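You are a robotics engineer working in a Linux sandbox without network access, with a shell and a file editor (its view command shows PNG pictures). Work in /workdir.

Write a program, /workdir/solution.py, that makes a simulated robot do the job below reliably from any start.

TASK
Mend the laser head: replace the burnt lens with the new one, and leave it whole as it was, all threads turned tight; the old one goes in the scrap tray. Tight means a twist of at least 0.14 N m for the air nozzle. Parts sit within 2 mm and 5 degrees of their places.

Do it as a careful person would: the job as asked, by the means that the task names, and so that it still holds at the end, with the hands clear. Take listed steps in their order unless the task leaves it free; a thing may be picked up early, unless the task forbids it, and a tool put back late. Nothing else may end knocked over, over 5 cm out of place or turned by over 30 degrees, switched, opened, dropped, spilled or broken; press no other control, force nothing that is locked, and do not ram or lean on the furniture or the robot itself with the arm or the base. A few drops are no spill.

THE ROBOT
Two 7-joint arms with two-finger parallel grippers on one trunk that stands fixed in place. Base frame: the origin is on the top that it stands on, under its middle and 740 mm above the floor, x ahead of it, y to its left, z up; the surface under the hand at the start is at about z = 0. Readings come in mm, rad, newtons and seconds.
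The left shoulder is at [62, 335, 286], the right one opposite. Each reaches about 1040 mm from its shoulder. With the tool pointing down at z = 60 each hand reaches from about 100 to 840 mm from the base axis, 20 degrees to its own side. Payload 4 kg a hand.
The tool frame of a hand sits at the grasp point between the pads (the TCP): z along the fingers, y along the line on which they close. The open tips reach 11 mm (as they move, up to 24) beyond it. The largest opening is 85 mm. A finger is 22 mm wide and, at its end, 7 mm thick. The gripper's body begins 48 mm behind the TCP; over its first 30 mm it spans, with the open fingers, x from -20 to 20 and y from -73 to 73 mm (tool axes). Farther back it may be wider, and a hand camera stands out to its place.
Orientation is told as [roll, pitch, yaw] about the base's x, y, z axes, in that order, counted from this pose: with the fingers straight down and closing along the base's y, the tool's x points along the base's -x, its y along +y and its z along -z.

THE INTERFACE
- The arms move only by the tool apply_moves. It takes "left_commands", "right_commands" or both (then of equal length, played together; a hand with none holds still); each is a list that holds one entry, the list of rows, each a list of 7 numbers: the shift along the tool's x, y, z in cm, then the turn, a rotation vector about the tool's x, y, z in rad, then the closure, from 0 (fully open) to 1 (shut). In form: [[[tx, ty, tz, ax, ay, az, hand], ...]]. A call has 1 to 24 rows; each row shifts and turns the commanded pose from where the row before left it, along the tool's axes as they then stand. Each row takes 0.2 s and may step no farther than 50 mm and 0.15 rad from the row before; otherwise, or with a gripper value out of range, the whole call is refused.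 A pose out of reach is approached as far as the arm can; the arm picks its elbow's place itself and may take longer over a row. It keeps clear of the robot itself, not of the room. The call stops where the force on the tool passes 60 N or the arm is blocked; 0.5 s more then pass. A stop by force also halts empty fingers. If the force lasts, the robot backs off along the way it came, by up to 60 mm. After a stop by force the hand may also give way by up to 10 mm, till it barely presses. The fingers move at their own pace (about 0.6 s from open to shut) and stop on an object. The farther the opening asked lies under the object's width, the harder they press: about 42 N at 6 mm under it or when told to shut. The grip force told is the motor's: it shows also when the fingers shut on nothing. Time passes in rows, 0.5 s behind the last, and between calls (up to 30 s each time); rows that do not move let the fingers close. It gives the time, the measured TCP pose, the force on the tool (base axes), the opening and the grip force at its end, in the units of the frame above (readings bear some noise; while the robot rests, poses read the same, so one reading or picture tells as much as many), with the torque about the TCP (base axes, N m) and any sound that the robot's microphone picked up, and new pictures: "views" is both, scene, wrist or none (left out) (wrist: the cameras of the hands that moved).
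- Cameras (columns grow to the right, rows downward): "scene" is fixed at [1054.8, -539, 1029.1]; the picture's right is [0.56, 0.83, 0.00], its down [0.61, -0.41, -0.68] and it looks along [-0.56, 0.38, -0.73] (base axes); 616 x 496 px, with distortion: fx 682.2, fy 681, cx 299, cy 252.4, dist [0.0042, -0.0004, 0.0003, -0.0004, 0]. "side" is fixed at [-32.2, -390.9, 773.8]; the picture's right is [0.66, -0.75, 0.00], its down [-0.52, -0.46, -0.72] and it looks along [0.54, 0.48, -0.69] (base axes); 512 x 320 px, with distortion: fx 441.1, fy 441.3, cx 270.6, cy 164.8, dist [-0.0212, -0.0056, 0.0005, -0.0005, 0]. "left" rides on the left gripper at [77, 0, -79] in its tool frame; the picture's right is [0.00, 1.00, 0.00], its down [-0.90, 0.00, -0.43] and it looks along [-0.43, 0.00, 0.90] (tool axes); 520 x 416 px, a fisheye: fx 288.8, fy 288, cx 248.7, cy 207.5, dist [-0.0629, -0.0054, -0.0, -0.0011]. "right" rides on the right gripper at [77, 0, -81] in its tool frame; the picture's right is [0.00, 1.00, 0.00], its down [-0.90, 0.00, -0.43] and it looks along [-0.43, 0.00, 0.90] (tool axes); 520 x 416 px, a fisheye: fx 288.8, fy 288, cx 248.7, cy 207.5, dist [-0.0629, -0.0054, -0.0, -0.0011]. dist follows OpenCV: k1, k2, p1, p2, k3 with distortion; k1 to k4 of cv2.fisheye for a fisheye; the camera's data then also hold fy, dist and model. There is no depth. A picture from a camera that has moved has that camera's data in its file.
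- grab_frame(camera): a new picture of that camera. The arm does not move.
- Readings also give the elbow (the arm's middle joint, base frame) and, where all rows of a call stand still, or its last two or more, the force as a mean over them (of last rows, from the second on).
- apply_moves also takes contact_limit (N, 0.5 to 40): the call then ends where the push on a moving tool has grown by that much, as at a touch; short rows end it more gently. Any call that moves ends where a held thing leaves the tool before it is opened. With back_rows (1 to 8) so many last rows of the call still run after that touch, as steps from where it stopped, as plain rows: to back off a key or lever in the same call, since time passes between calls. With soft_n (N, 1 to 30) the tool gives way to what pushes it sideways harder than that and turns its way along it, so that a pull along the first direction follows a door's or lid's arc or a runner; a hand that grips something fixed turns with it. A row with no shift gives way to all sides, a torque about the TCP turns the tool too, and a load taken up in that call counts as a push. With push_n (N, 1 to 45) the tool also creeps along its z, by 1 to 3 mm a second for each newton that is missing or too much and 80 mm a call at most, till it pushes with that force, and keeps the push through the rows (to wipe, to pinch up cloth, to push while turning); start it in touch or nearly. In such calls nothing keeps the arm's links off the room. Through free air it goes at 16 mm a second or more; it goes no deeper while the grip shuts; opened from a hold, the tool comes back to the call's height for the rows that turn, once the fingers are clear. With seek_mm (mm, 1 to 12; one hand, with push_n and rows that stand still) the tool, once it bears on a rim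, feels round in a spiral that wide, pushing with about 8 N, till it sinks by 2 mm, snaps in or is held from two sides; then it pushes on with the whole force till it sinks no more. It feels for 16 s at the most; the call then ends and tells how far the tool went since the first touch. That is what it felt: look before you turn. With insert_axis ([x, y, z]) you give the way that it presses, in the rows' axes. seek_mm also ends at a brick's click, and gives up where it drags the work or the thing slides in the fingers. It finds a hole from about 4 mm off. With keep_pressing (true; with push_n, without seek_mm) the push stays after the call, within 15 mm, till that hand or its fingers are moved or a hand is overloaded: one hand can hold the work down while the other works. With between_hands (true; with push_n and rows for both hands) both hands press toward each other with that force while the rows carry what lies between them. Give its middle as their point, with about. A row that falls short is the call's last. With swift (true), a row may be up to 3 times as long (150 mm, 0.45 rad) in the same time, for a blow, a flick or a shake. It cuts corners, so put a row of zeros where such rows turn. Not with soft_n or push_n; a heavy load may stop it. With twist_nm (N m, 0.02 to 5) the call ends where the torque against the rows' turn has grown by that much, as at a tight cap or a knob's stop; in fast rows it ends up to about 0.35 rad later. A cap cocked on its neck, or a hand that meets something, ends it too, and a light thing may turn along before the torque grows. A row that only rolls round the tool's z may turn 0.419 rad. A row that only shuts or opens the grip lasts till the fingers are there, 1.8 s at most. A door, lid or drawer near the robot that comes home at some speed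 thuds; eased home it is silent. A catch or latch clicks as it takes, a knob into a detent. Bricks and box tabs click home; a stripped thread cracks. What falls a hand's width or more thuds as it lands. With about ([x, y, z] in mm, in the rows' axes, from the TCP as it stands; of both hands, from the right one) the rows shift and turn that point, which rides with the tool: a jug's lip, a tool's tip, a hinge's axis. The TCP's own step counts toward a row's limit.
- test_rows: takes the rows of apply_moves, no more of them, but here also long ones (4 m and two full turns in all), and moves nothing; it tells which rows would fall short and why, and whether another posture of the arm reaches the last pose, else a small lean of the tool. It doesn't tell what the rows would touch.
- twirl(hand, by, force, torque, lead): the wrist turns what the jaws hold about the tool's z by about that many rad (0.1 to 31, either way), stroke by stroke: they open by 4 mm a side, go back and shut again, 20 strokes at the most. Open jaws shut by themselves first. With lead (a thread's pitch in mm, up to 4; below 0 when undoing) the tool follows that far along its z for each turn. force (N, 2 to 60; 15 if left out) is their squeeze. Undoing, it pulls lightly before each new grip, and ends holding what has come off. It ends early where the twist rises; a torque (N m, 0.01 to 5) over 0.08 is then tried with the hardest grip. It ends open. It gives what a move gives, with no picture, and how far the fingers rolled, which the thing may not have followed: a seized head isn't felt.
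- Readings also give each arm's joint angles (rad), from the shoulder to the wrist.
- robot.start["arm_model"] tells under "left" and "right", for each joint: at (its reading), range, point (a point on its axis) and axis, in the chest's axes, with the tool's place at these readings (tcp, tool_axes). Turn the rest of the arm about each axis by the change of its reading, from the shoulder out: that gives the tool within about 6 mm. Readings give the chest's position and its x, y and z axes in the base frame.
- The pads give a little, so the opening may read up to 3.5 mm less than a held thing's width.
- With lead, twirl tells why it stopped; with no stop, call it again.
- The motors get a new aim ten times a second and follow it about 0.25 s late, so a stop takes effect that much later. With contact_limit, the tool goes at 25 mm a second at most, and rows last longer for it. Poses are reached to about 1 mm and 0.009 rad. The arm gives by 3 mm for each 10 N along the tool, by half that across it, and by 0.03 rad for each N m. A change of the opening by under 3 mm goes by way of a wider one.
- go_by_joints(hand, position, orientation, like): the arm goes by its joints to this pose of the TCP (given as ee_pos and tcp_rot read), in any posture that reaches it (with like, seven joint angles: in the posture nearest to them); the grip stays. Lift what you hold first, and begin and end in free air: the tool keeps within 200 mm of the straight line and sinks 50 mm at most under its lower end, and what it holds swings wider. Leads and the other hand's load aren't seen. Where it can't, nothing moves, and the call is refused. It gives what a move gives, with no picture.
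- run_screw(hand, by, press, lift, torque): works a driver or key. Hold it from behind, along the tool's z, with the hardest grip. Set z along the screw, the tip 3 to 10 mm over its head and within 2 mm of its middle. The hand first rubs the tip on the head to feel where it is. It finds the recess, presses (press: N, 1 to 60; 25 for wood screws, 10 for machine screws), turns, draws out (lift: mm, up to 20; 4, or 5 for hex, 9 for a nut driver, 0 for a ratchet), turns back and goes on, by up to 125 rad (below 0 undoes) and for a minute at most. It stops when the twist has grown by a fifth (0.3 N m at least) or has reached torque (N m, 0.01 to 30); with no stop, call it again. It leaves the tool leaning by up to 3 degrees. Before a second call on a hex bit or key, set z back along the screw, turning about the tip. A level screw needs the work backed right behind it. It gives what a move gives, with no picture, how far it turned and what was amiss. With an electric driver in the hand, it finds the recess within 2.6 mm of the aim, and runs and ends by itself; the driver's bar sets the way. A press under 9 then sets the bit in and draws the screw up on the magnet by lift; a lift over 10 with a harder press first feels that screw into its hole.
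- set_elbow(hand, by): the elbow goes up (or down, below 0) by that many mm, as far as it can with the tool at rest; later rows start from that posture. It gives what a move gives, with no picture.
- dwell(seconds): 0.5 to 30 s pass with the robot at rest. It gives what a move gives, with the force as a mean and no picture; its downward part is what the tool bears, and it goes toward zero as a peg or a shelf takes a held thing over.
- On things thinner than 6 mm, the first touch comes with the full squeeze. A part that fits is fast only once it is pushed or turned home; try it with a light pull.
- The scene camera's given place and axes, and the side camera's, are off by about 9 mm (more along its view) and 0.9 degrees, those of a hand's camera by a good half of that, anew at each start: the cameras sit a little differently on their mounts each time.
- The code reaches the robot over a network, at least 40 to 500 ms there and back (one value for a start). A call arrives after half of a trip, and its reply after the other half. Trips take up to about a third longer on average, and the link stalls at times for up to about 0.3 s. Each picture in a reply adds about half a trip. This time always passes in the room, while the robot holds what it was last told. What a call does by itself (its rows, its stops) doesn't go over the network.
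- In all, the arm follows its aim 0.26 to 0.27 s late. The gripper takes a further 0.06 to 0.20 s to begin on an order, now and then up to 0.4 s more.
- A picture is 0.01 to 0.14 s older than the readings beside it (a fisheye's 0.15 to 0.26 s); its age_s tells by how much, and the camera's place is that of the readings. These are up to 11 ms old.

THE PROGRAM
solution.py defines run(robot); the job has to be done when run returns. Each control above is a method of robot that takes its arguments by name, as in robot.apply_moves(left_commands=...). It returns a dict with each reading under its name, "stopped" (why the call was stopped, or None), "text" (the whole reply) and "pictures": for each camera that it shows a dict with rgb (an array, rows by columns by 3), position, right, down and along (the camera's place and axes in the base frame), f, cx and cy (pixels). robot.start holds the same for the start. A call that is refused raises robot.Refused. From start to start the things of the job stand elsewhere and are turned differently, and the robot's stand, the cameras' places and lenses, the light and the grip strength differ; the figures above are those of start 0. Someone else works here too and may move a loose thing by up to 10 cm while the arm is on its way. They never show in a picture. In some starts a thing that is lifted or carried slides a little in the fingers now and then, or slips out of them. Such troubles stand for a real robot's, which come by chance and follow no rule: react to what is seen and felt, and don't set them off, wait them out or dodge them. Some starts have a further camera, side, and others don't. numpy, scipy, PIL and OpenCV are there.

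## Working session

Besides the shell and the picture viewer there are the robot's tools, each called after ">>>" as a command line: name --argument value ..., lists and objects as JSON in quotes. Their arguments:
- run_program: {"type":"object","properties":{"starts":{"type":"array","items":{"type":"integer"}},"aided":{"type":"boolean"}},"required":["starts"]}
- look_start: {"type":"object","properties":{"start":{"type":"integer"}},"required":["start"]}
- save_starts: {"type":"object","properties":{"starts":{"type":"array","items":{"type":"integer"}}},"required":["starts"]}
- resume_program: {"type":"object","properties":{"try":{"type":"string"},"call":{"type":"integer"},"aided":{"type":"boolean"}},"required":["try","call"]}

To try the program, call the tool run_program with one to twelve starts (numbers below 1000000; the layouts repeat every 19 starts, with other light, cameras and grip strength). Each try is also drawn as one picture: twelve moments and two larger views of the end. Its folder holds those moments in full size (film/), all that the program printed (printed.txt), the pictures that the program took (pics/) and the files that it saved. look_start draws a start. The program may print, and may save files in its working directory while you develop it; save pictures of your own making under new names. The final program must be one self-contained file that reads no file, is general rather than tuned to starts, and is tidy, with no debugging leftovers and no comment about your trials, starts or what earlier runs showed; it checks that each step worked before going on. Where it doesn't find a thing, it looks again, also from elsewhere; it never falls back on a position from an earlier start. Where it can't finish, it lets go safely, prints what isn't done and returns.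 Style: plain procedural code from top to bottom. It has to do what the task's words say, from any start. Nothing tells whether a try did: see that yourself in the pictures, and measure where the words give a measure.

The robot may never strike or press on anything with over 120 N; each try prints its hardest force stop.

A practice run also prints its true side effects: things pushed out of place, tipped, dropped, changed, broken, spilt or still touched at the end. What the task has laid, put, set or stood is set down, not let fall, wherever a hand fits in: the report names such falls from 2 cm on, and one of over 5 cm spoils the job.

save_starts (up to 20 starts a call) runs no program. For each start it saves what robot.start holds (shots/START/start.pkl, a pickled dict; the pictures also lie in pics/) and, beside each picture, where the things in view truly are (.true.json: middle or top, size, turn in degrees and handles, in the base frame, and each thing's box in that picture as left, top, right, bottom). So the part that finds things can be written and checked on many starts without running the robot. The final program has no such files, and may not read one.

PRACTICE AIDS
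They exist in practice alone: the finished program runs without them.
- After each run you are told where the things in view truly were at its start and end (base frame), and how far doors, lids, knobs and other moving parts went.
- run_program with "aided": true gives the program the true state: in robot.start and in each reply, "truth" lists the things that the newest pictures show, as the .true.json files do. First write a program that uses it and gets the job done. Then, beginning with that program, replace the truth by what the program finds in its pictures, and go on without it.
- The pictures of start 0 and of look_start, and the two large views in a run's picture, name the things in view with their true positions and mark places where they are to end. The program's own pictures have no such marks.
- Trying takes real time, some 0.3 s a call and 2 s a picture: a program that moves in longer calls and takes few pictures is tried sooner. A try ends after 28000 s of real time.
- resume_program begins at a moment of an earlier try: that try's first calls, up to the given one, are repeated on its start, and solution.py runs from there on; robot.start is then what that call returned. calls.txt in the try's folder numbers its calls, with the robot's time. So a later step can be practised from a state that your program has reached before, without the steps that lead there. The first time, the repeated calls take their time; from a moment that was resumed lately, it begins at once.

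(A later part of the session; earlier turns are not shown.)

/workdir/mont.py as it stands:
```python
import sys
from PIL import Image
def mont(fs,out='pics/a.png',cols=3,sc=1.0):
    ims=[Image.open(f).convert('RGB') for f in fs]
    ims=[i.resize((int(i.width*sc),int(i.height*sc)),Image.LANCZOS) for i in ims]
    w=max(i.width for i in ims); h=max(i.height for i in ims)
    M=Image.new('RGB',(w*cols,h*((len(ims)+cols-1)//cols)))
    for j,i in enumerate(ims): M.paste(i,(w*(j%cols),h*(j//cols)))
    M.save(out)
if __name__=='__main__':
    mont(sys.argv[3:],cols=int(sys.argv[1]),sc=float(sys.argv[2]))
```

>>> run_program --starts '[0,9,10,11,13,14,15,16,17]' --aided true

```text
start 0: the program ran to its end; ended at 29 s after 20 calls; force stops 0; side effects: none; picture: runs/016_start0/film.png
truly, at the start (base frame, mm): new lens middle [492.0, 23.0, 9.0], turned 71.0 degrees; air nozzle middle [322.0, -13.0, 102.0], turned -6.0 degrees; head scrap top [592.0, -66.0, 4.0], turned -6.0 degrees; leaflet middle [335.0, 197.0, 133.0], turned -2.0 degrees; scrap tray middle [592.0, -66.0, 11.0], turned -6.0 degrees
truly, at the end (base frame, mm): new lens middle [492.0, 23.0, 9.0], turned 71.0 degrees; air nozzle middle [322.0, -13.0, 102.0], turned -6.0 degrees; head scrap top [592.0, -66.0, 4.0], turned -6.0 degrees; leaflet middle [335.0, 197.0, 133.0], turned -2.0 degrees; scrap tray middle [592.0, -66.0, 11.0], turned -6.0 degrees

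start 9: the program ran to its end; ended at 27 s after 20 calls; force stops 0; side effects: none; picture: runs/016_start9/film.png
truly, at the start (base frame, mm): new lens middle [303.0, -55.0, 9.0], turned -162.0 degrees; air nozzle middle [237.0, 128.0, 102.0], turned -96.0 degrees; head scrap top [183.0, -142.0, 4.0], turned -96.0 degrees; leaflet middle [482.0, 98.0, 133.0], turned -85.0 degrees; scrap tray middle [183.0, -142.0, 11.0], turned -96.0 degrees
truly, at the end (base frame, mm): new lens middle [303.0, -55.0, 9.0], turned -162.0 degrees; air nozzle middle [237.0, 128.0, 102.0], turned -96.0 degrees; head scrap top [183.0, -142.0, 4.0], turned -96.0 degrees; leaflet middle [482.0, 98.0, 133.0], turned -85.0 degrees; scrap tray middle [183.0, -142.0, 11.0], turned -96.0 degrees

start 10: the program ran to its end; ended at 25 s after 20 calls; force stops 0; side effects: none; picture: runs/016_start10/film.png
truly, at the start (base frame, mm): new lens middle [223.0, 15.0, 13.0], turned -52.0 degrees; air nozzle middle [287.0, 178.0, 102.0], turned -96.0 degrees; head scrap top [233.0, -92.0, 4.0], turned -96.0 degrees; leaflet middle [509.0, 112.0, 133.0], turned -90.0 degrees; scrap tray middle [233.0, -92.0, 11.0], turned -96.0 degrees
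truly, at the end (base frame, mm): new lens middle [223.0, 15.0, 13.0], turned -52.0 degrees; air nozzle middle [287.0, 178.0, 102.0], turned -96.0 degrees; head scrap top [233.0, -92.0, 4.0], turned -96.0 degrees; leaflet middle [509.0, 112.0, 133.0], turned -90.0 degrees; scrap tray middle [233.0, -92.0, 11.0], turned -96.0 degrees

start 11: the program ran to its end; ended at 30 s after 20 calls; force stops 0; side effects: none; picture: runs/016_start11/film.png
truly, at the start (base frame, mm): new lens middle [606.0, -51.0, 11.0], turned -56.0 degrees; air nozzle middle [472.0, -63.0, 102.0], turned -6.0 degrees; head scrap top [742.0, -116.0, 4.0], turned -6.0 degrees; leaflet middle [417.0, 188.0, 133.0], turned -14.0 degrees
truly, at the end (base frame, mm): new lens middle [606.0, -51.0, 11.0], turned -56.0 degrees; air nozzle middle [472.0, -63.0, 102.0], turned -6.0 degrees; head scrap top [742.0, -116.0, 4.0], turned -6.0 degrees; leaflet middle [417.0, 188.0, 133.0], turned -14.0 degrees; scrap tray middle [742.0, -116.0, 11.0], turned -6.0 degrees

start 13: the program ran to its end; ended at 28 s after 20 calls; force stops 0; side effects: none; picture: runs/016_start13/film.png
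truly, at the start (base frame, mm): new lens middle [643.0, -19.0, 9.0], turned 80.0 degrees; air nozzle middle [472.0, -63.0, 102.0], turned -6.0 degrees; head scrap top [742.0, -116.0, 4.0], turned -6.0 degrees; leaflet middle [535.0, 136.0, 133.0], turned -6.0 degrees
truly, at the end (base frame, mm): new lens middle [643.0, -19.0, 9.0], turned 80.0 degrees; air nozzle middle [472.0, -63.0, 102.0], turned -6.0 degrees; head scrap top [742.0, -116.0, 4.0], turned -6.0 degrees; leaflet middle [535.0, 136.0, 133.0], turned -6.0 degrees; scrap tray middle [742.0, -116.0, 11.0], turned -6.0 degrees
SHORT left [260, 300, 450] 0 [295.4 224.6 437. ] [0.002 0.002 0.004] stopped in row 6 (left hand): the arm was blocked; the commanded pose is now the measured one [0.588, -0.131, 0.143, 1.562, 0.019, 1.71, 2.695]

start 14: the program ran to its end; ended at 25 s after 20 calls; force stops 0; side effects: none; picture: runs/016_start14/film.png
truly, at the start (base frame, mm): new lens middle [222.0, 137.0, 9.0], turned -59.0 degrees; air nozzle middle [337.0, 178.0, 102.0], turned -96.0 degrees; head scrap top [284.0, -56.0, 4.0], turned -23.0 degrees; leaflet middle [578.0, 244.0, 133.0], turned -108.0 degrees; scrap tray middle [284.0, -56.0, 11.0], turned -23.0 degrees
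truly, at the end (base frame, mm): new lens middle [222.0, 137.0, 9.0], turned -59.0 degrees; air nozzle middle [337.0, 178.0, 102.0], turned -96.0 degrees; head scrap top [284.0, -56.0, 4.0], turned -23.0 degrees; leaflet middle [578.0, 244.0, 133.0], turned -108.0 degrees; scrap tray middle [284.0, -56.0, 11.0], turned -23.0 degrees

start 15: the program ran to its end; ended at 23 s after 20 calls; force stops 0; side effects: none; picture: runs/016_start15/film.png
truly, at the start (base frame, mm): new lens middle [587.0, -162.0, 9.0], turned -5.0 degrees; air nozzle middle [472.0, -63.0, 102.0], turned -6.0 degrees; head scrap top [742.0, -116.0, 4.0], turned -6.0 degrees; leaflet middle [407.0, 157.0, 133.0], turned -21.0 degrees
truly, at the end (base frame, mm): new lens middle [587.0, -162.0, 9.0], turned -5.0 degrees; air nozzle middle [472.0, -63.0, 102.0], turned -6.0 degrees; head scrap top [742.0, -116.0, 4.0], turned -6.0 degrees; leaflet middle [407.0, 157.0, 133.0], turned -21.0 degrees; scrap tray middle [742.0, -116.0, 11.0], turned -6.0 degrees

start 16: the program ran to its end; ended at 25 s after 20 calls; force stops 0; side effects: none; picture: runs/016_start16/film.png
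truly, at the start (base frame, mm): new lens middle [575.0, 48.0, 9.0], turned -58.0 degrees; air nozzle middle [472.0, -63.0, 102.0], turned -6.0 degrees; head scrap top [703.0, -64.0, 4.0], turned 102.0 degrees; leaflet middle [518.0, 191.0, 133.0], turned 3.0 degrees
truly, at the end (base frame, mm): new lens middle [575.0, 48.0, 9.0], turned -58.0 degrees; air nozzle middle [472.0, -63.0, 102.0], turned -6.0 degrees; head scrap top [703.0, -64.0, 4.0], turned 102.0 degrees; leaflet middle [518.0, 191.0, 133.0], turned 3.0 degrees; scrap tray middle [703.0, -64.0, 11.0], turned 102.0 degrees

start 17: the program ran to its end; ended at 28 s after 20 calls; force stops 0; side effects: none; picture: runs/016_start17/film.png
truly, at the start (base frame, mm): new lens middle [148.0, 70.0, 9.0], turned -153.0 degrees; air nozzle middle [287.0, 178.0, 102.0], turned -96.0 degrees; head scrap top [223.0, -57.0, 4.0], turned 175.0 degrees; leaflet middle [481.0, 200.0, 133.0], turned -84.0 degrees; scrap tray middle [223.0, -57.0, 11.0], turned 175.0 degrees
truly, at the end (base frame, mm): new lens middle [148.0, 70.0, 9.0], turned -153.0 degrees; air nozzle middle [287.0, 178.0, 102.0], turned -96.0 degrees; head scrap top [223.0, -57.0, 4.0], turned 175.0 degrees; leaflet middle [481.0, 200.0, 133.0], turned -84.0 degrees; scrap tray middle [223.0, -57.0, 11.0], turned 175.0 degrees
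```

```bash
cd /workdir; cat runs/016_start13/calls.txt | head -4; ls runs/016_start13/film; python3 mont.py 3 0.9 runs/016_start13/film/00* runs/016_start13/film/03* runs/016_start13/pics/000_side.png runs/016_start11/film/03* runs/016_start13/pics/000_left.png runs/014_start12/film/03*; python3 -c "
import pickle
for s in (11,12,13,15,16):
  d=pickle.load(open(f'shots/{s}/start.pkl','rb')); print(s,d['left_elbow'],d['left_joint angles'])
for s in ('016_start13','016_start11','016_start15'):
  p,l,t=pickle.load(open(f'runs/{s}/s0.pkl','rb')); print(l['left_ee_pos'],l['left_elbow'],l['left_wrist_force'])"
```

```text
1 1.8 s apply_moves
2 3.9 s apply_moves
3 4.2 s grab_frame
4 5.7 s apply_moves
00_0s.png
01_0s.png
02_6s.png
03_6s.png
04_13s.png
05_13s.png
06_19s.png
07_19s.png
08_25s.png
09_25s.png
10_28s.png
11_28s.png
11 [123.3, 316.1, 700.8] [0.311, 0.159, -0.391, 1.415, 0.061, 1.578, 2.445]
12 [144.9, 310.5, 699.5] [0.314, 0.211, -0.452, 1.436, 0.093, 1.515, 2.379]
13 [128.4, 275.0, 697.5] [0.737, 0.209, 0.065, 1.264, -0.014, 1.669, 2.466]
15 [202.2, 336.5, 685.7] [0.0, 0.349, -0.677, 1.433, 0.218, 1.436, 2.464]
16 [146.3, 323.3, 697.5] [0.127, 0.215, -0.333, 1.503, 0.07, 1.436, 2.677]
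[295.7, 225.2, 435.8] [15.2, 363.9, 703.4] [1.2, 0.6, -0.4]
[260.9, 299.2, 446.5] [-43.8, 343.5, 690.6] [-0.9, -0.4, 0.5]
[259.2, 296.6, 450.9] [-45.6, 329.9, 689.6] [0.5, 0.4, -0.5]
```

View /workdir/pics/a.png

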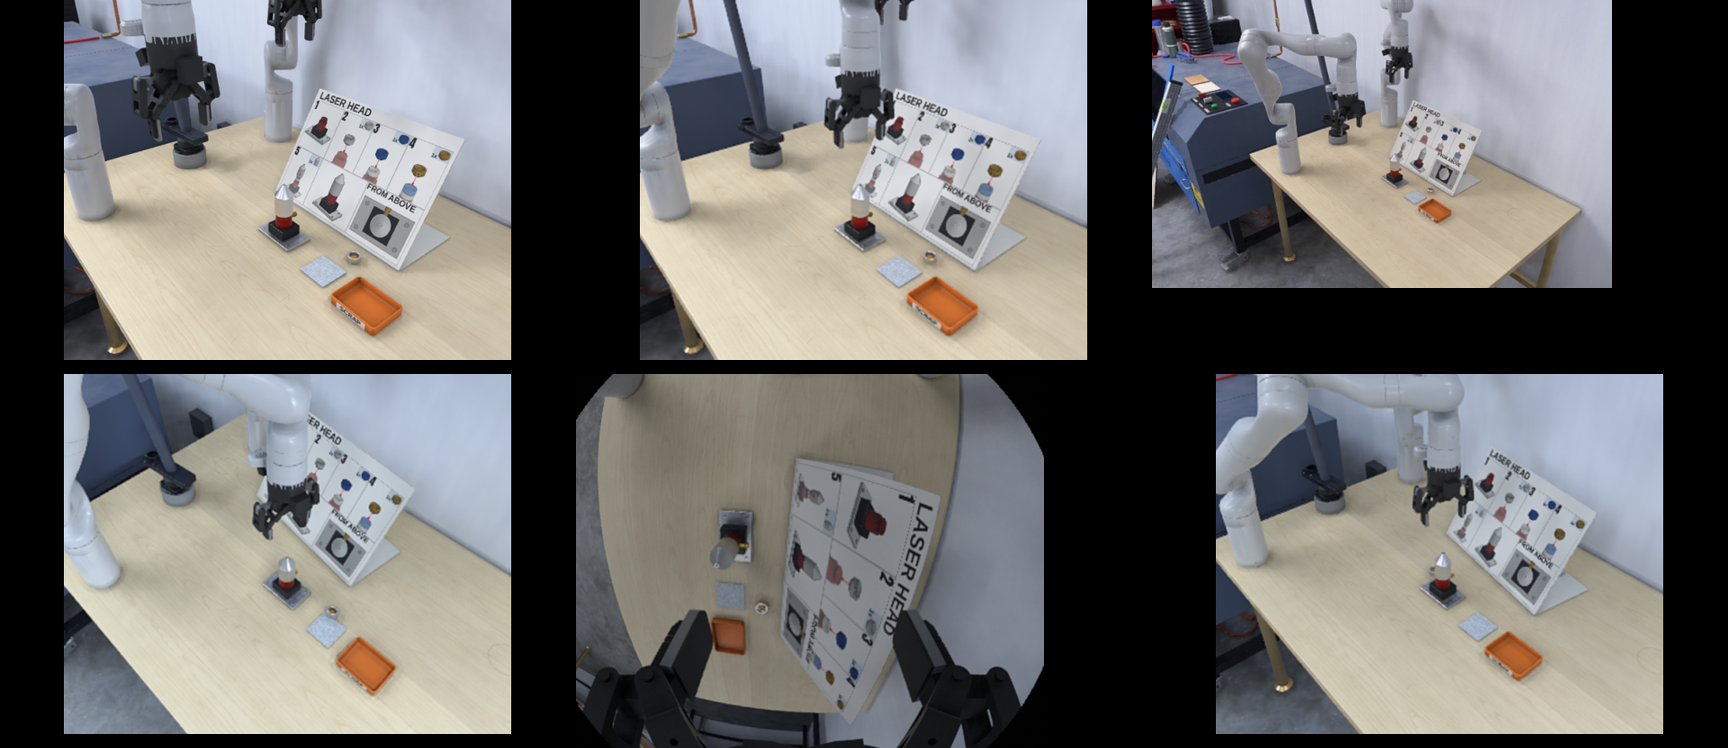

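```bash
cd /workdir; cat > vis.py <<'E'
import numpy as np, cv2, pickle, glob
from scipy.spatial.transform import Rotation as Rot
from scipy import ndimage, optimize
def project(pic, pts, mount=None):
    axes = np.stack([pic['right'], pic['down'], pic['along']], 1)
    c = (np.asarray(pts,float) - pic['position']) @ axes
    if mount is not None:
        c = (c - mount[:3]) @ Rot.from_rotvec(mount[3:]).as_matrix()
    x, y, z = c[...,0], c[...,1], c[...,2]
    k = pic['dist']; r = np.hypot(x, y) + 1e-9
    if pic['model']=='fisheye':
        t = np.arctan2(r, z); t2=t*t
        s = t*(1+t2*(k[0]+t2*(k[1]+t2*(k[2]+t2*k[3]))))/r
    else:
        z=np.maximum(z,1.); q=np.minimum((r/z)**2,4); s=(1+q*(k[0]+q*k[1]))/z
    return np.stack([pic['cx']+pic['f']*s*x, pic['cy']+pic['fy']*s*y], -1)
def top(pic, c, z, half, res, mount=None, img=None):
    g=np.arange(-half,half+res/2,res)
    X,Y=np.meshgrid(c[0]+g,c[1]+g,indexing='ij')
    uv=project(pic,np.stack([X,Y,np.full_like(X,z)],-1),mount).astype(np.float32)
    return cv2.remap(pic['rgb'] if img is None else img,uv[...,0],uv[...,1],cv2.INTER_CUBIC)
def rundir(s): return sorted(glob.glob(f'runs/01[456]_start{s}'))[-1]
def load(s,k): return pickle.load(open(f'{rundir(s)}/s{k}.pkl','rb'))
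def truth(s):
    import json
    T={}
    for f in glob.glob(f'shots/{s}/pics/*.true.json'):
        for t in json.load(open(f))['things']: T[t['name']]=t
    return T
def save(ims,cols,out='pics/a.png'):
    h,w=ims[0].shape[:2]; M=np.zeros((h*((len(ims)+cols-1)//cols),w*cols,3),np.uint8)
    for j,i in enumerate(ims): M[h*(j//cols):h*(j//cols)+h,w*(j%cols):w*(j%cols)+w]=i if i.ndim==3 else i[...,None]
    cv2.imwrite(out,M[...,::-1])
E
python3 - <<'E'
from vis import *
ims=[]
for s in (0,2,6,10,13,16):
    H=truth(s)['air nozzle']['centre']
    for k in range(9):
        ims.append(top(load(s,k)[0],H,139,30,0.3))
save(ims,9)
E
```

```text
(no output)
```

View /workdir/pics/a.png

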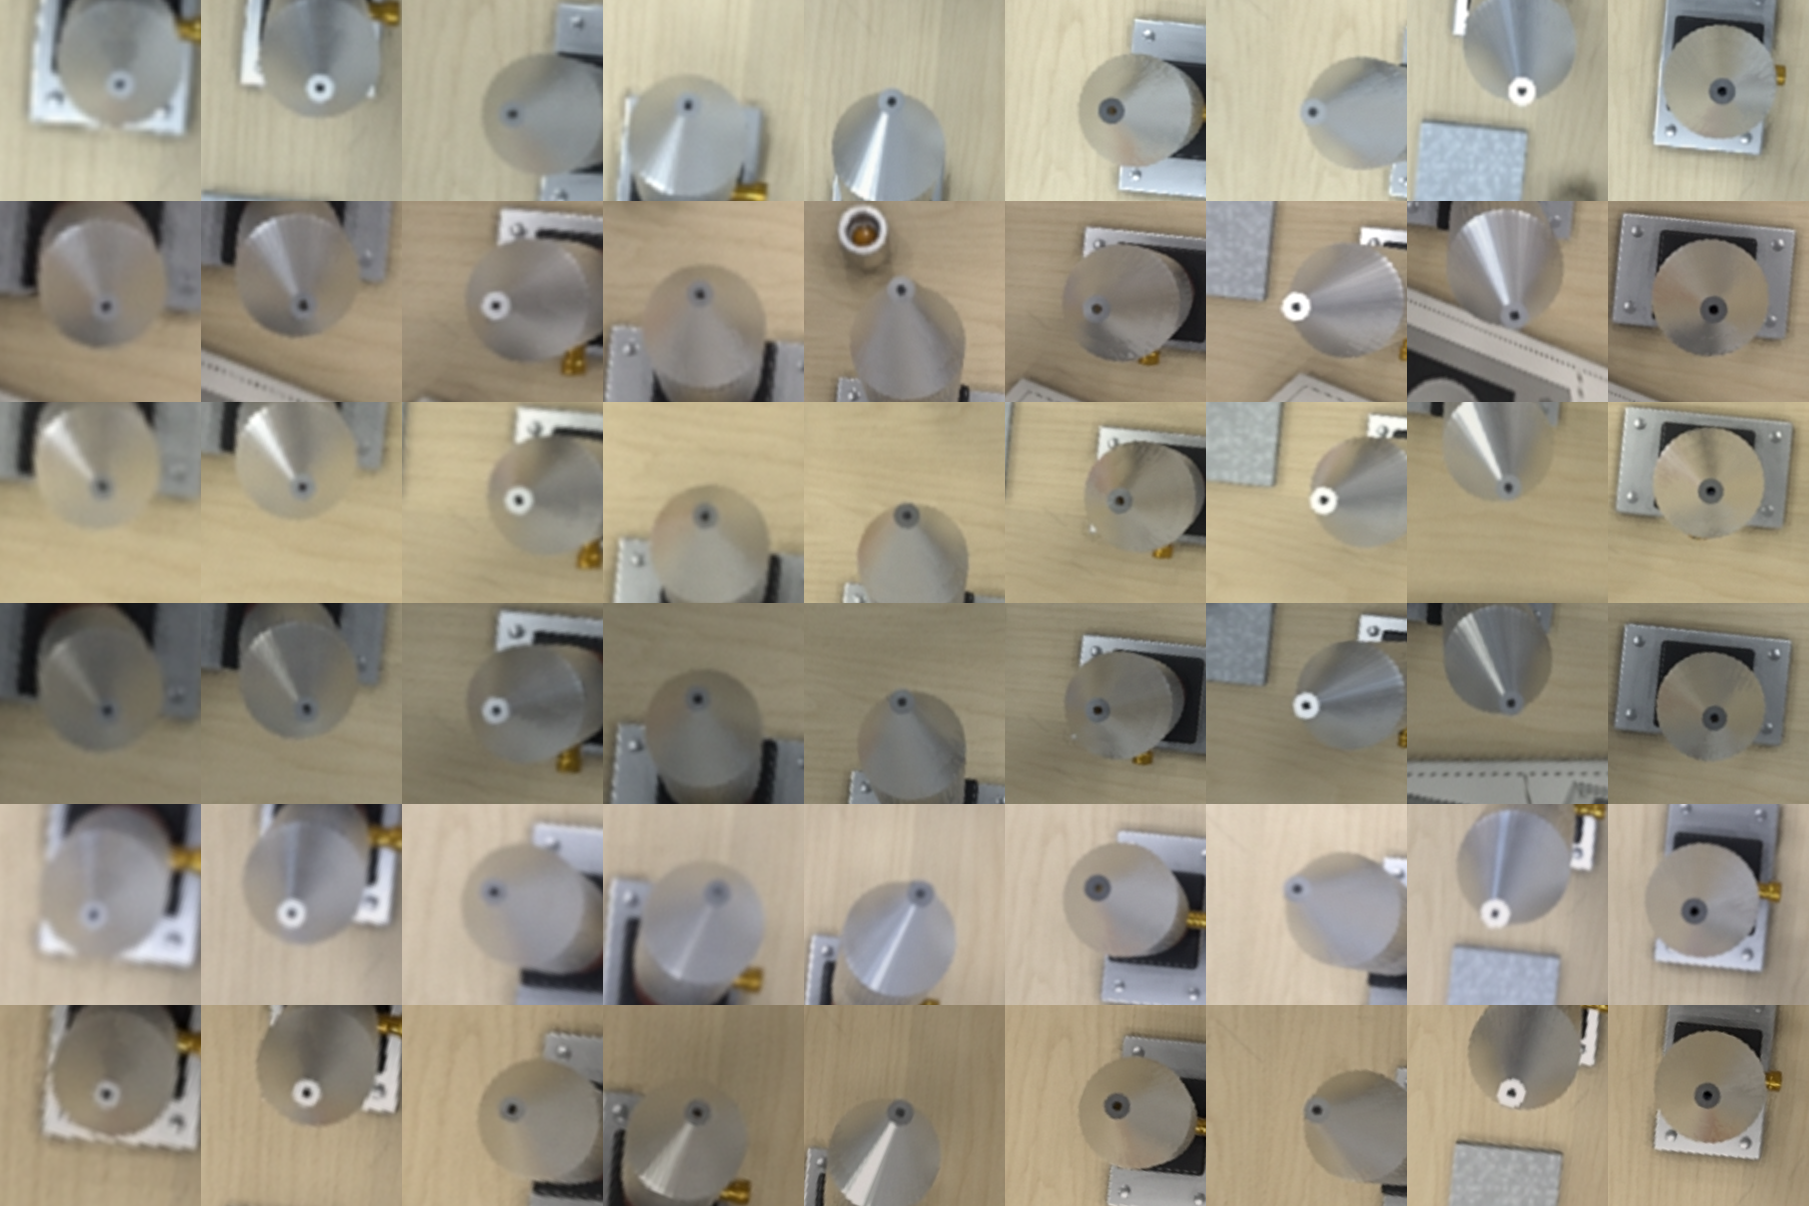

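```bash
cd /workdir; cat >> vis.py <<'E'
def prep(pic, mount=None):
    v=dict(pic); v['mount']=mount
    v['img']=cv2.GaussianBlur(np.log(pic['rgb'].astype(np.float32)+12),(0,0),0.6)
    return v
def sample(v, pts, img=None):
    uv=project(v,pts,v['mount']).astype(np.float32); img=v['img'] if img is None else img
    flat=uv.reshape(-1,2); n=len(flat); pad=(-n)%1000
    flat=np.concatenate([flat,np.zeros((pad,2),np.float32)]).reshape(-1,1000,2)
    out=cv2.remap(img,flat,None,cv2.INTER_LINEAR,borderMode=cv2.BORDER_REPLICATE)
    return out.reshape(n+pad,-1)[:n].reshape(*uv.shape[:-1],-1)
def circle(n): 
    a=np.arange(n)*2*np.pi/n; return np.stack([np.cos(a),np.sin(a),0*a],1)
def tip_score(v,P):
    P=np.asarray(P,float)[...,None,:]; c=circle(16)
    mid=sample(v,P+0.5*circle(4)).mean((-1,-2))
    flat=sample(v,P+2.8*c).mean(-1)
    out=sample(v,P+5.2*c)
    dot=flat.mean(-1)-mid-1.5*flat.std(-1)
    return dot
def grid(c,half,step):
    g=np.arange(-half,half+step/2,step); X,Y=np.meshgrid(g,g,indexing='ij')
    return np.asarray(c,float)+np.stack([X,Y,0*X],-1).reshape(-1,3)
def climb(f,c,half,step,fine=0.05):
    while True:
        P=grid(c,half,step); s=f(P); c=P[np.argmax(s)]
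        if step<=fine: return c,s.max()
        half,step=step*1.5,step/4
def calibrate(views,uvs,tip):
    def res(q):
        e=[project(v,[q[0],q[1],tip[2]],q[2:])-uv for v,uv in zip(views,uvs)]
        return np.concatenate([np.ravel(e)/0.2,q[2:5]/4,q[5:]/0.008])
    r=optimize.least_squares(res,[tip[0],tip[1],0,0,0,0,0,0],loss='soft_l1',x_scale=[1,1,1,1,1,.003,.003,.003])
    return r.x,r.fun[:-6]*0.2
E
cat > cal.py <<'E'
from vis import *
np.set_printoptions(precision=2,suppress=True,linewidth=200)
M={}
for s in range(19):
    H=np.array(truth(s)['air nozzle']['centre']); H[2]=139
    views=[prep(load(s,k)[0]) for k in range(1,9)]
    found=[climb(lambda P:tip_score(v,P),H,14,0.5) for v in views]
    uvs=[project(v,f[0]) for v,f in zip(views,found)]
    q,e=calibrate(views,uvs,H)
    M[s]=q
    print(s,q[:2],q[2:5],q[5:]*1000,'maxres',np.abs(e).max().round(2),'rms',e.std().round(2),np.array([f[1] for f in found]))
pickle.dump(M,open('mounts.pkl','wb'))
E
python3 cal.py
```

```text
0 [321.06 -12.55] [-2.41  0.17  2.21] [-11.2  -12.4    5.81] maxres 0.54 rms 0.21 [0.68 0.45 0.55 0.73 0.4  0.67 0.9  1.19]
1 [237.2  228.51] [1.19 0.11 4.02] [ 11.92 -10.79   2.74] maxres 0.37 rms 0.18 [0.4  0.48 0.45 0.69 0.86 0.84 0.66 0.93]
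2 [337.28 178.14] [-1.33 -4.35  2.09] [-10.71   3.35   0.11] maxres 1.55 rms 0.68 [0.55 0.66 0.53 0.7  0.59 1.   0.79 1.53]
3 [287.25 178.46] [6.22 0.17 7.33] [ -6.24 -11.01  11.89] maxres 0.75 rms 0.24 [0.42 0.65 0.52 0.69 0.86 0.94 0.68 1.52]
4 [321.93 -13.03] [-4.19  3.85 12.9 ] [ 3.52 -3.63 -3.32] maxres 0.77 rms 0.22 [0.9  0.7  0.53 0.79 0.78 0.63 0.99 2.13]
5 [237.39 129.7 ] [ 4.34 -3.09  4.76] [  7.05 -17.19   8.77] maxres 2.56 rms 0.95 [0.71 0.71 0.62 0.73 0.72 1.19 0.75 0.84]
6 [236.71  28.81] [-0.46  3.01 -0.08] [-4.37 -0.04 -2.43] maxres 0.77 rms 0.25 [0.48 0.69 0.47 0.44 0.76 0.97 0.67 1.29]
7 [286.51 229.6 ] [ 2.17 -1.07  4.4 ] [ 1.9  -8.09 -6.6 ] maxres 3.67 rms 1.54 [0.62 0.97 0.62 0.73 0.86 1.08 0.6  1.17]
8 [236.81 128.28] [ 5.1   0.43 -1.08] [ 1.94  1.42 -4.03] maxres 1.72 rms 0.66 [0.37 0.41 0.43 0.65 0.81 0.7  0.6  1.08]
9 [237.01 128.51] [ -0.06  -5.1  -13.48] [-3.53  6.73  7.04] maxres 0.49 rms 0.23 [0.42 0.57 0.47 0.63 0.9  0.94 0.56 0.81]
10 [287.15 178.01] [ -0.09  -2.38 -10.11] [-5.21 -5.84 -1.77] maxres 1.47 rms 0.57 [0.51 0.52 0.6  0.57 0.81 1.06 0.7  0.9 ]
11 [471.8  -62.66] [6.46 8.03 4.25] [ 1.74  5.84 -1.82] maxres 0.45 rms 0.19 [0.64 0.56 0.48 0.52 0.79 0.62 0.8  2.03]
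12 [571.11 -62.75] [ 1.4   5.92 -8.57] [-11.19   2.21  -8.25] maxres 1.67 rms 0.58 [0.73 0.47 0.51 0.58 0.88 0.79 1.17 1.57]
13 [471.63 -62.47] [ 4.97 -3.82 -0.5 ] [ -0.6  -13.26   7.73] maxres 0.69 rms 0.25 [0.37 0.39 0.15 0.36 0.3  0.51 0.58 1.33]
14 [337.27 178.2 ] [5.52 0.35 9.21] [ 2.5  -8.99 -4.75] maxres 0.6 rms 0.35 [0.88 1.21 0.89 0.91 1.15 1.32 0.86 1.6 ]
15 [471.74 -63.12] [ 0.74  3.51 -5.01] [ 1.58 -5.46 -8.01] maxres 0.96 rms 0.42 [0.56 0.48 0.47 0.47 0.67 0.62 0.88 1.04]
16 [471.72 -63.05] [ 1.93  2.97 -0.1 ] [ -0.56 -13.15  18.23] maxres 1.29 rms 0.49 [0.86 0.72 0.59 0.49 0.87 0.84 1.04 1.41]
17 [287.04 178.55] [ 2.65  0.47 -5.96] [-0.36  7.56  6.57] maxres 0.46 rms 0.24 [0.54 0.7  0.51 0.62 0.74 1.03 0.69 0.44]
18 [237.44  28.42] [-1.75 -2.23  7.85] [ 5.15 -3.38 -1.05] maxres 0.83 rms 0.33 [0.62 0.88 0.56 0.53 0.69 1.24 0.74 1.79]
```

```bash
cd /workdir; ls; cat lib.py; cat gather.py
```

```text
__pycache__
cal.py
crop.py
gather.py
lib.py
mont.py
mounts.pkl
pics
runs
shots
solution.py
start0
summ.py
vis.py
import numpy as np, cv2, pickle
from scipy.spatial.transform import Rotation as Rot
DOWN = np.diag([-1.0, 1.0, -1.0])
def rot_of(rpy): return Rot.from_euler('xyz', rpy).as_matrix() @ DOWN
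def rpy_of(R): return Rot.from_matrix(R @ DOWN).as_euler('xyz')
class S: pass
st = S()
def init(robot):
    st.robot = robot; st.last = dict(robot.start); st.n=0
def note(r):
    st.last.update({k:v for k,v in r.items() if k!='pictures'}); return r
def pose(h): return np.array(st.last[h+'_ee_pos'],float), rot_of(st.last[h+'_tcp_rot'])
def rows_to(h, p, R, grip, step=45., turn=0.14, frm=None):
    p0,R0 = frm if frm is not None else pose(h)
    rv = Rot.from_matrix(R0.T@R).as_rotvec()
    n = max(1,int(np.ceil(max(np.linalg.norm(p-p0)/step, np.linalg.norm(rv)/turn))))
    rows=[]
    for i in range(n):
        Ri = R0@Rot.from_rotvec(rv*i/n).as_matrix()
        rows.append([*(Ri.T@(p-p0)/n/10), *(rv/n), grip])
    return [[float(x) for x in r] for r in rows]
def play(h, rows, **kw):
    for i in range(0,len(rows),24):
        r = note(st.robot.apply_moves(**{h+'_commands':[rows[i:i+24]]}, **kw))
        if r['stopped']: break
    return r
def move(h,p,R,grip=0.,step=45.,turn=0.14,**kw):
    p=np.array(p,float)
    r = play(h, rows_to(h,p,R,grip,step,turn), **kw)
    q,Q = pose(h)
    print(f"move {h} -> {np.round(p,1)} got {q} err {np.round(q-p,1)} rot err {np.round(Rot.from_matrix(Q@R.T).as_rotvec(),3)} stop {r['stopped']} F {r.get(h+'_wrist_force')} w {r.get(h+'_grip_width')} j {r.get(h+'_joint angles')}")
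    return r
def snap(cam, tag=None):
    r = st.robot.grab_frame(camera=cam)
    pic = r['pictures'][cam]
    if tag:
        pickle.dump((pic, dict((k,v) for k,v in st.last.items() if k not in('pictures','arm_model'))), open(f'{tag}.pkl','wb'))
    return pic
def cam_pose_to_tool(cpos, along, right):
    along=np.array(along,float); along/=np.linalg.norm(along)
    right=np.array(right,float); right-=along*(right@along); right/=np.linalg.norm(right)
    C=np.stack([right,np.cross(along,right),along],1)
    T=np.array([[0,1,0],[-0.9035,0,-0.4286],[-0.4286,0,0.9035]]).T
    R=C@T.T
    return np.array(cpos)-R@np.array([77,0,-80.]), R
def yawR(a): return rot_of([0,0,a])
def truth(r):
    for t in r.get('truth',[]): print('   T',{k:v for k,v in t.items() if k!='box'})
def look(cam,tag=None,show=False):
    r = st.robot.grab_frame(camera=cam)
    if show: truth(r)
    pic=r['pictures'][cam]
    if tag: pickle.dump((pic, dict((k,v) for k,v in st.last.items() if k not in('pictures','arm_model')), r.get('truth')), open(f'{tag}.pkl','wb'))
    return pic
def fine(h,p,R,grip=0.,n=3,**kw):
    r=move(h,p,R,grip,**kw)
    for i in range(n):
        q,Q=pose(h)
        if np.linalg.norm(q-p)<0.25: break
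        r=move(h,p,R,grip,**kw)
    return r
def brief(r,h):
    print('  |'.join(l for l in r['text'].split('\n') if not l.startswith(('left' if h=='right' else 'right','chest',h+'_elbow'))))
def cmd_init(h):
    st.cmd=getattr(st,'cmd',{}); st.cmd[h]=pose(h)
def go(h,p,R=None,grip=0.,step=45.,turn=0.14,quiet=False,still=0,**kw):
    p=np.array(p,float); R=st.cmd[h][1] if R is None else R
    r=play(h,rows_to(h,p,R,grip,step,turn,frm=st.cmd[h])+[[0,0,0,0,0,0,grip]]*still,**kw)
    q,Q=pose(h)
    if not quiet: print(f"go {np.round(p,1)} e {np.round(q-p,1)} {np.round(Rot.from_matrix(Q@R.T).as_rotvec()*1000)} F {r.get(h+'_mean force',r.get(h+'_wrist_force'))} w {r.get(h+'_grip_width')} {(r['stopped'] or '')[:70]}")
    st.cmd[h]=(q,Q) if r['stopped'] else (p,R)
    return r
def tr(r,*names):
    print('   T',[(t['name'],t['centre'],t['tilt']) for t in r.get('truth',[]) if any(n in t['name'] for n in names)])
def exact(h,p,R=None,grip=0.,tol=0.35,n=6):
    p=np.array(p,float); aim=p.copy()
    for i in range(n):
        r=go(h,aim,R,grip,quiet=True); q,Q=pose(h)
        if np.linalg.norm(q-p)<tol: break
        aim=aim+(p-q)*0.8
    print('exact',p,np.round(q-p,1),i)
    return r
def gr(h,g):
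    r=play(h,[[0,0,0,0,0,0,g]]); print('grip',r[h+'_grip_width'],r[h+'_gripper_force'],r.get(h+'_mean force'),r[h+'_torque'],r[h+'_ee_pos']); return r
def lk(h,tag,*names):
    r = st.robot.grab_frame(camera=h)
    pickle.dump((r['pictures'][h], dict((k,v) for k,v in st.last.items() if k not in('pictures','arm_model')), r.get('truth')), open(f'{tag}.pkl','wb'))
    if names: tr(r,*names)
    return r
import sys; sys.path.insert(0,'/workdir')
from lib import *
import io, contextlib
def wrap(a): return (a+np.pi)%(2*np.pi)-np.pi
def az(h,p): return np.arctan2(p[1]-(330 if h=='left' else -330),p[0]-60)
def yrows(h,p,yaw,grip,step=45.,turn=0.14):
    p0,R0=pose(h); p=np.array(p,float)
    y0=rpy_of(R0)[2]; j7=st.last[h+'_joint angles'][6]
    g=j7+az(h,p0)-2.5; y0=g+wrap(y0-g)
    g=az(h,p)-2.5; y1=g+wrap(yaw-g)
    if h=='left': y0=y1=0
    n=max(1,int(np.ceil(max(np.linalg.norm(p-p0)/step,abs(y1-y0)/turn))))
    rows=[];R=R0
    for i in range(1,n+1):
        Rn=yawR(y0+(y1-y0)*i/n)
        rows.append([float(v) for v in [*(R.T@(p-p0)/n/10),*Rot.from_matrix(R.T@Rn).as_rotvec(),grip]]); R=Rn
    return rows
def mv(h,p,yaw,grip=0):
    r=play(h,yrows(h,p,yaw,grip)); q,Q=pose(h)
    e=np.linalg.norm(q-p)
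    if e>5 or r['stopped'] or abs(wrap(rpy_of(Q)[2]-yaw))>0.03: print('SHORT',h,p,yaw,q,rpy_of(Q),r['stopped'],r[h+'_joint angles'])
    return r
def run(robot):
    init(robot)
    T={t['name']:t for t in robot.start['truth']}
    H=np.array(T['air nozzle']['centre'][:2]); h='right'
    r=mv('left',[260,max(300,H[1]+300),450],0); print('left',r['left_elbow'],r['left_joint angles'])
    a=az(h,H); y=a-0.9
    mv(h,[*H,340],y); lk(h,'s0')
    for i,(dyaw,z,off) in enumerate([(0,250,0),(-1.6,250,0),(-3.2,250,0),(-3.2,175,0),(-1.6,175,40),(-1.6,175,0),(0,175,0),(0,175,60)]):
        yy=y+dyaw
        r=mv(h,[H[0]+off*np.cos(yy),H[1]+off*np.sin(yy),z],yy); lk(h,f's{i+1}')
        if i<3: print(np.round(yy,2),r['right_joint angles'],r['right_elbow'])
    mv(h,[*H,200],y)
```

```bash
cd /workdir; cat vis.py; cat cal.py; cat mont.py; cat crop.py; nproc; free -g
```

```text
import numpy as np, cv2, pickle, glob
from scipy.spatial.transform import Rotation as Rot
from scipy import ndimage, optimize
def project(pic, pts, mount=None):
    axes = np.stack([pic['right'], pic['down'], pic['along']], 1)
    c = (np.asarray(pts,float) - pic['position']) @ axes
    if mount is not None:
        c = (c - mount[:3]) @ Rot.from_rotvec(mount[3:]).as_matrix()
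    x, y, z = c[...,0], c[...,1], c[...,2]
    k = pic['dist']; r = np.hypot(x, y) + 1e-9
    if pic['model']=='fisheye':
        t = np.arctan2(r, z); t2=t*t
        s = t*(1+t2*(k[0]+t2*(k[1]+t2*(k[2]+t2*k[3]))))/r
    else:
        z=np.maximum(z,1.); q=np.minimum((r/z)**2,4); s=(1+q*(k[0]+q*k[1]))/z
    return np.stack([pic['cx']+pic['f']*s*x, pic['cy']+pic['fy']*s*y], -1)
def top(pic, c, z, half, res, mount=None, img=None):
    g=np.arange(-half,half+res/2,res)
    X,Y=np.meshgrid(c[0]+g,c[1]+g,indexing='ij')
    uv=project(pic,np.stack([X,Y,np.full_like(X,z)],-1),mount).astype(np.float32)
    return cv2.remap(pic['rgb'] if img is None else img,uv[...,0],uv[...,1],cv2.INTER_CUBIC)
def rundir(s): return sorted(glob.glob(f'runs/01[456]_start{s}'))[-1]
def load(s,k): return pickle.load(open(f'{rundir(s)}/s{k}.pkl','rb'))
def truth(s):
    import json
    T={}
    for f in glob.glob(f'shots/{s}/pics/*.true.json'):
        for t in json.load(open(f))['things']: T[t['name']]=t
    return T
def save(ims,cols,out='pics/a.png'):
    h,w=ims[0].shape[:2]; M=np.zeros((h*((len(ims)+cols-1)//cols),w*cols,3),np.uint8)
    for j,i in enumerate(ims): M[h*(j//cols):h*(j//cols)+h,w*(j%cols):w*(j%cols)+w]=i if i.ndim==3 else i[...,None]
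    cv2.imwrite(out,M[...,::-1])
def prep(pic, mount=None):
    v=dict(pic); v['mount']=mount
    v['img']=cv2.GaussianBlur(np.log(pic['rgb'].astype(np.float32)+12),(0,0),0.6)
    return v
def sample(v, pts, img=None):
    uv=project(v,pts,v['mount']).astype(np.float32); img=v['img'] if img is None else img
    flat=uv.reshape(-1,2); n=len(flat); pad=(-n)%1000
    flat=np.concatenate([flat,np.zeros((pad,2),np.float32)]).reshape(-1,1000,2)
    out=cv2.remap(img,flat,None,cv2.INTER_LINEAR,borderMode=cv2.BORDER_REPLICATE)
    return out.reshape(n+pad,-1)[:n].reshape(*uv.shape[:-1],-1)
def circle(n): 
    a=np.arange(n)*2*np.pi/n; return np.stack([np.cos(a),np.sin(a),0*a],1)
def tip_score(v,P):
    P=np.asarray(P,float)[...,None,:]; c=circle(16)
    mid=sample(v,P+0.5*circle(4)).mean((-1,-2))
    flat=sample(v,P+2.8*c).mean(-1)
    out=sample(v,P+5.2*c)
    dot=flat.mean(-1)-mid-1.5*flat.std(-1)
    return dot
def grid(c,half,step):
    g=np.arange(-half,half+step/2,step); X,Y=np.meshgrid(g,g,indexing='ij')
    return np.asarray(c,float)+np.stack([X,Y,0*X],-1).reshape(-1,3)
def climb(f,c,half,step,fine=0.05):
    while True:
        P=grid(c,half,step); s=f(P); c=P[np.argmax(s)]
        if step<=fine: return c,s.max()
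        half,step=step*1.5,step/4
def calibrate(views,uvs,tip):
    def res(q):
        e=[project(v,[q[0],q[1],tip[2]],q[2:])-uv for v,uv in zip(views,uvs)]
        return np.concatenate([np.ravel(e)/0.2,q[2:5]/4,q[5:]/0.008])
    r=optimize.least_squares(res,[tip[0],tip[1],0,0,0,0,0,0],loss='soft_l1',x_scale=[1,1,1,1,1,.003,.003,.003])
    return r.x,r.fun[:-6]*0.2
from vis import *
np.set_printoptions(precision=2,suppress=True,linewidth=200)
M={}
for s in range(19):
    H=np.array(truth(s)['air nozzle']['centre']); H[2]=139
    views=[prep(load(s,k)[0]) for k in range(1,9)]
    found=[climb(lambda P:tip_score(v,P),H,14,0.5) for v in views]
    uvs=[project(v,f[0]) for v,f in zip(views,found)]
    q,e=calibrate(views,uvs,H)
    M[s]=q
    print(s,q[:2],q[2:5],q[5:]*1000,'maxres',np.abs(e).max().round(2),'rms',e.std().round(2),np.array([f[1] for f in found]))
pickle.dump(M,open('mounts.pkl','wb'))
import sys
from PIL import Image
def mont(fs,out='pics/a.png',cols=3,sc=1.0):
    ims=[Image.open(f).convert('RGB') for f in fs]
    ims=[i.resize((int(i.width*sc),int(i.height*sc)),Image.LANCZOS) for i in ims]
    w=max(i.width for i in ims); h=max(i.height for i in ims)
    M=Image.new('RGB',(w*cols,h*((len(ims)+cols-1)//cols)))
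    for j,i in enumerate(ims): M.paste(i,(w*(j%cols),h*(j//cols)))
    M.save(out)
if __name__=='__main__':
    mont(sys.argv[3:],cols=int(sys.argv[1]),sc=float(sys.argv[2]))
import sys,pickle,numpy as np
from PIL import Image, ImageDraw
def crops(fs,box,sc,cols,out='pics/a.png'):
    ims=[]
    for f in fs:
        i=Image.fromarray(pickle.load(open(f,'rb'))[0]['rgb']).crop(box); i=i.resize((int(i.width*sc),int(i.height*sc)),Image.BICUBIC)
        ImageDraw.Draw(i).text((2,2),f.split('/')[-1],fill=(255,0,0)); ims.append(i)
    w,h=ims[0].size
    M=Image.new('RGB',(w*cols,h*((len(ims)+cols-1)//cols)))
    for j,i in enumerate(ims): M.paste(i,(w*(j%cols),h*(j//cols)))
    M.save(out)
if __name__=='__main__':
    crops(sys.argv[4:],eval(sys.argv[1]),float(sys.argv[2]),int(sys.argv[3]))
2
               total        used        free      shared  buff/cache   available
Mem:               3           0           3           0           0           3
Swap:              0           0           0
```

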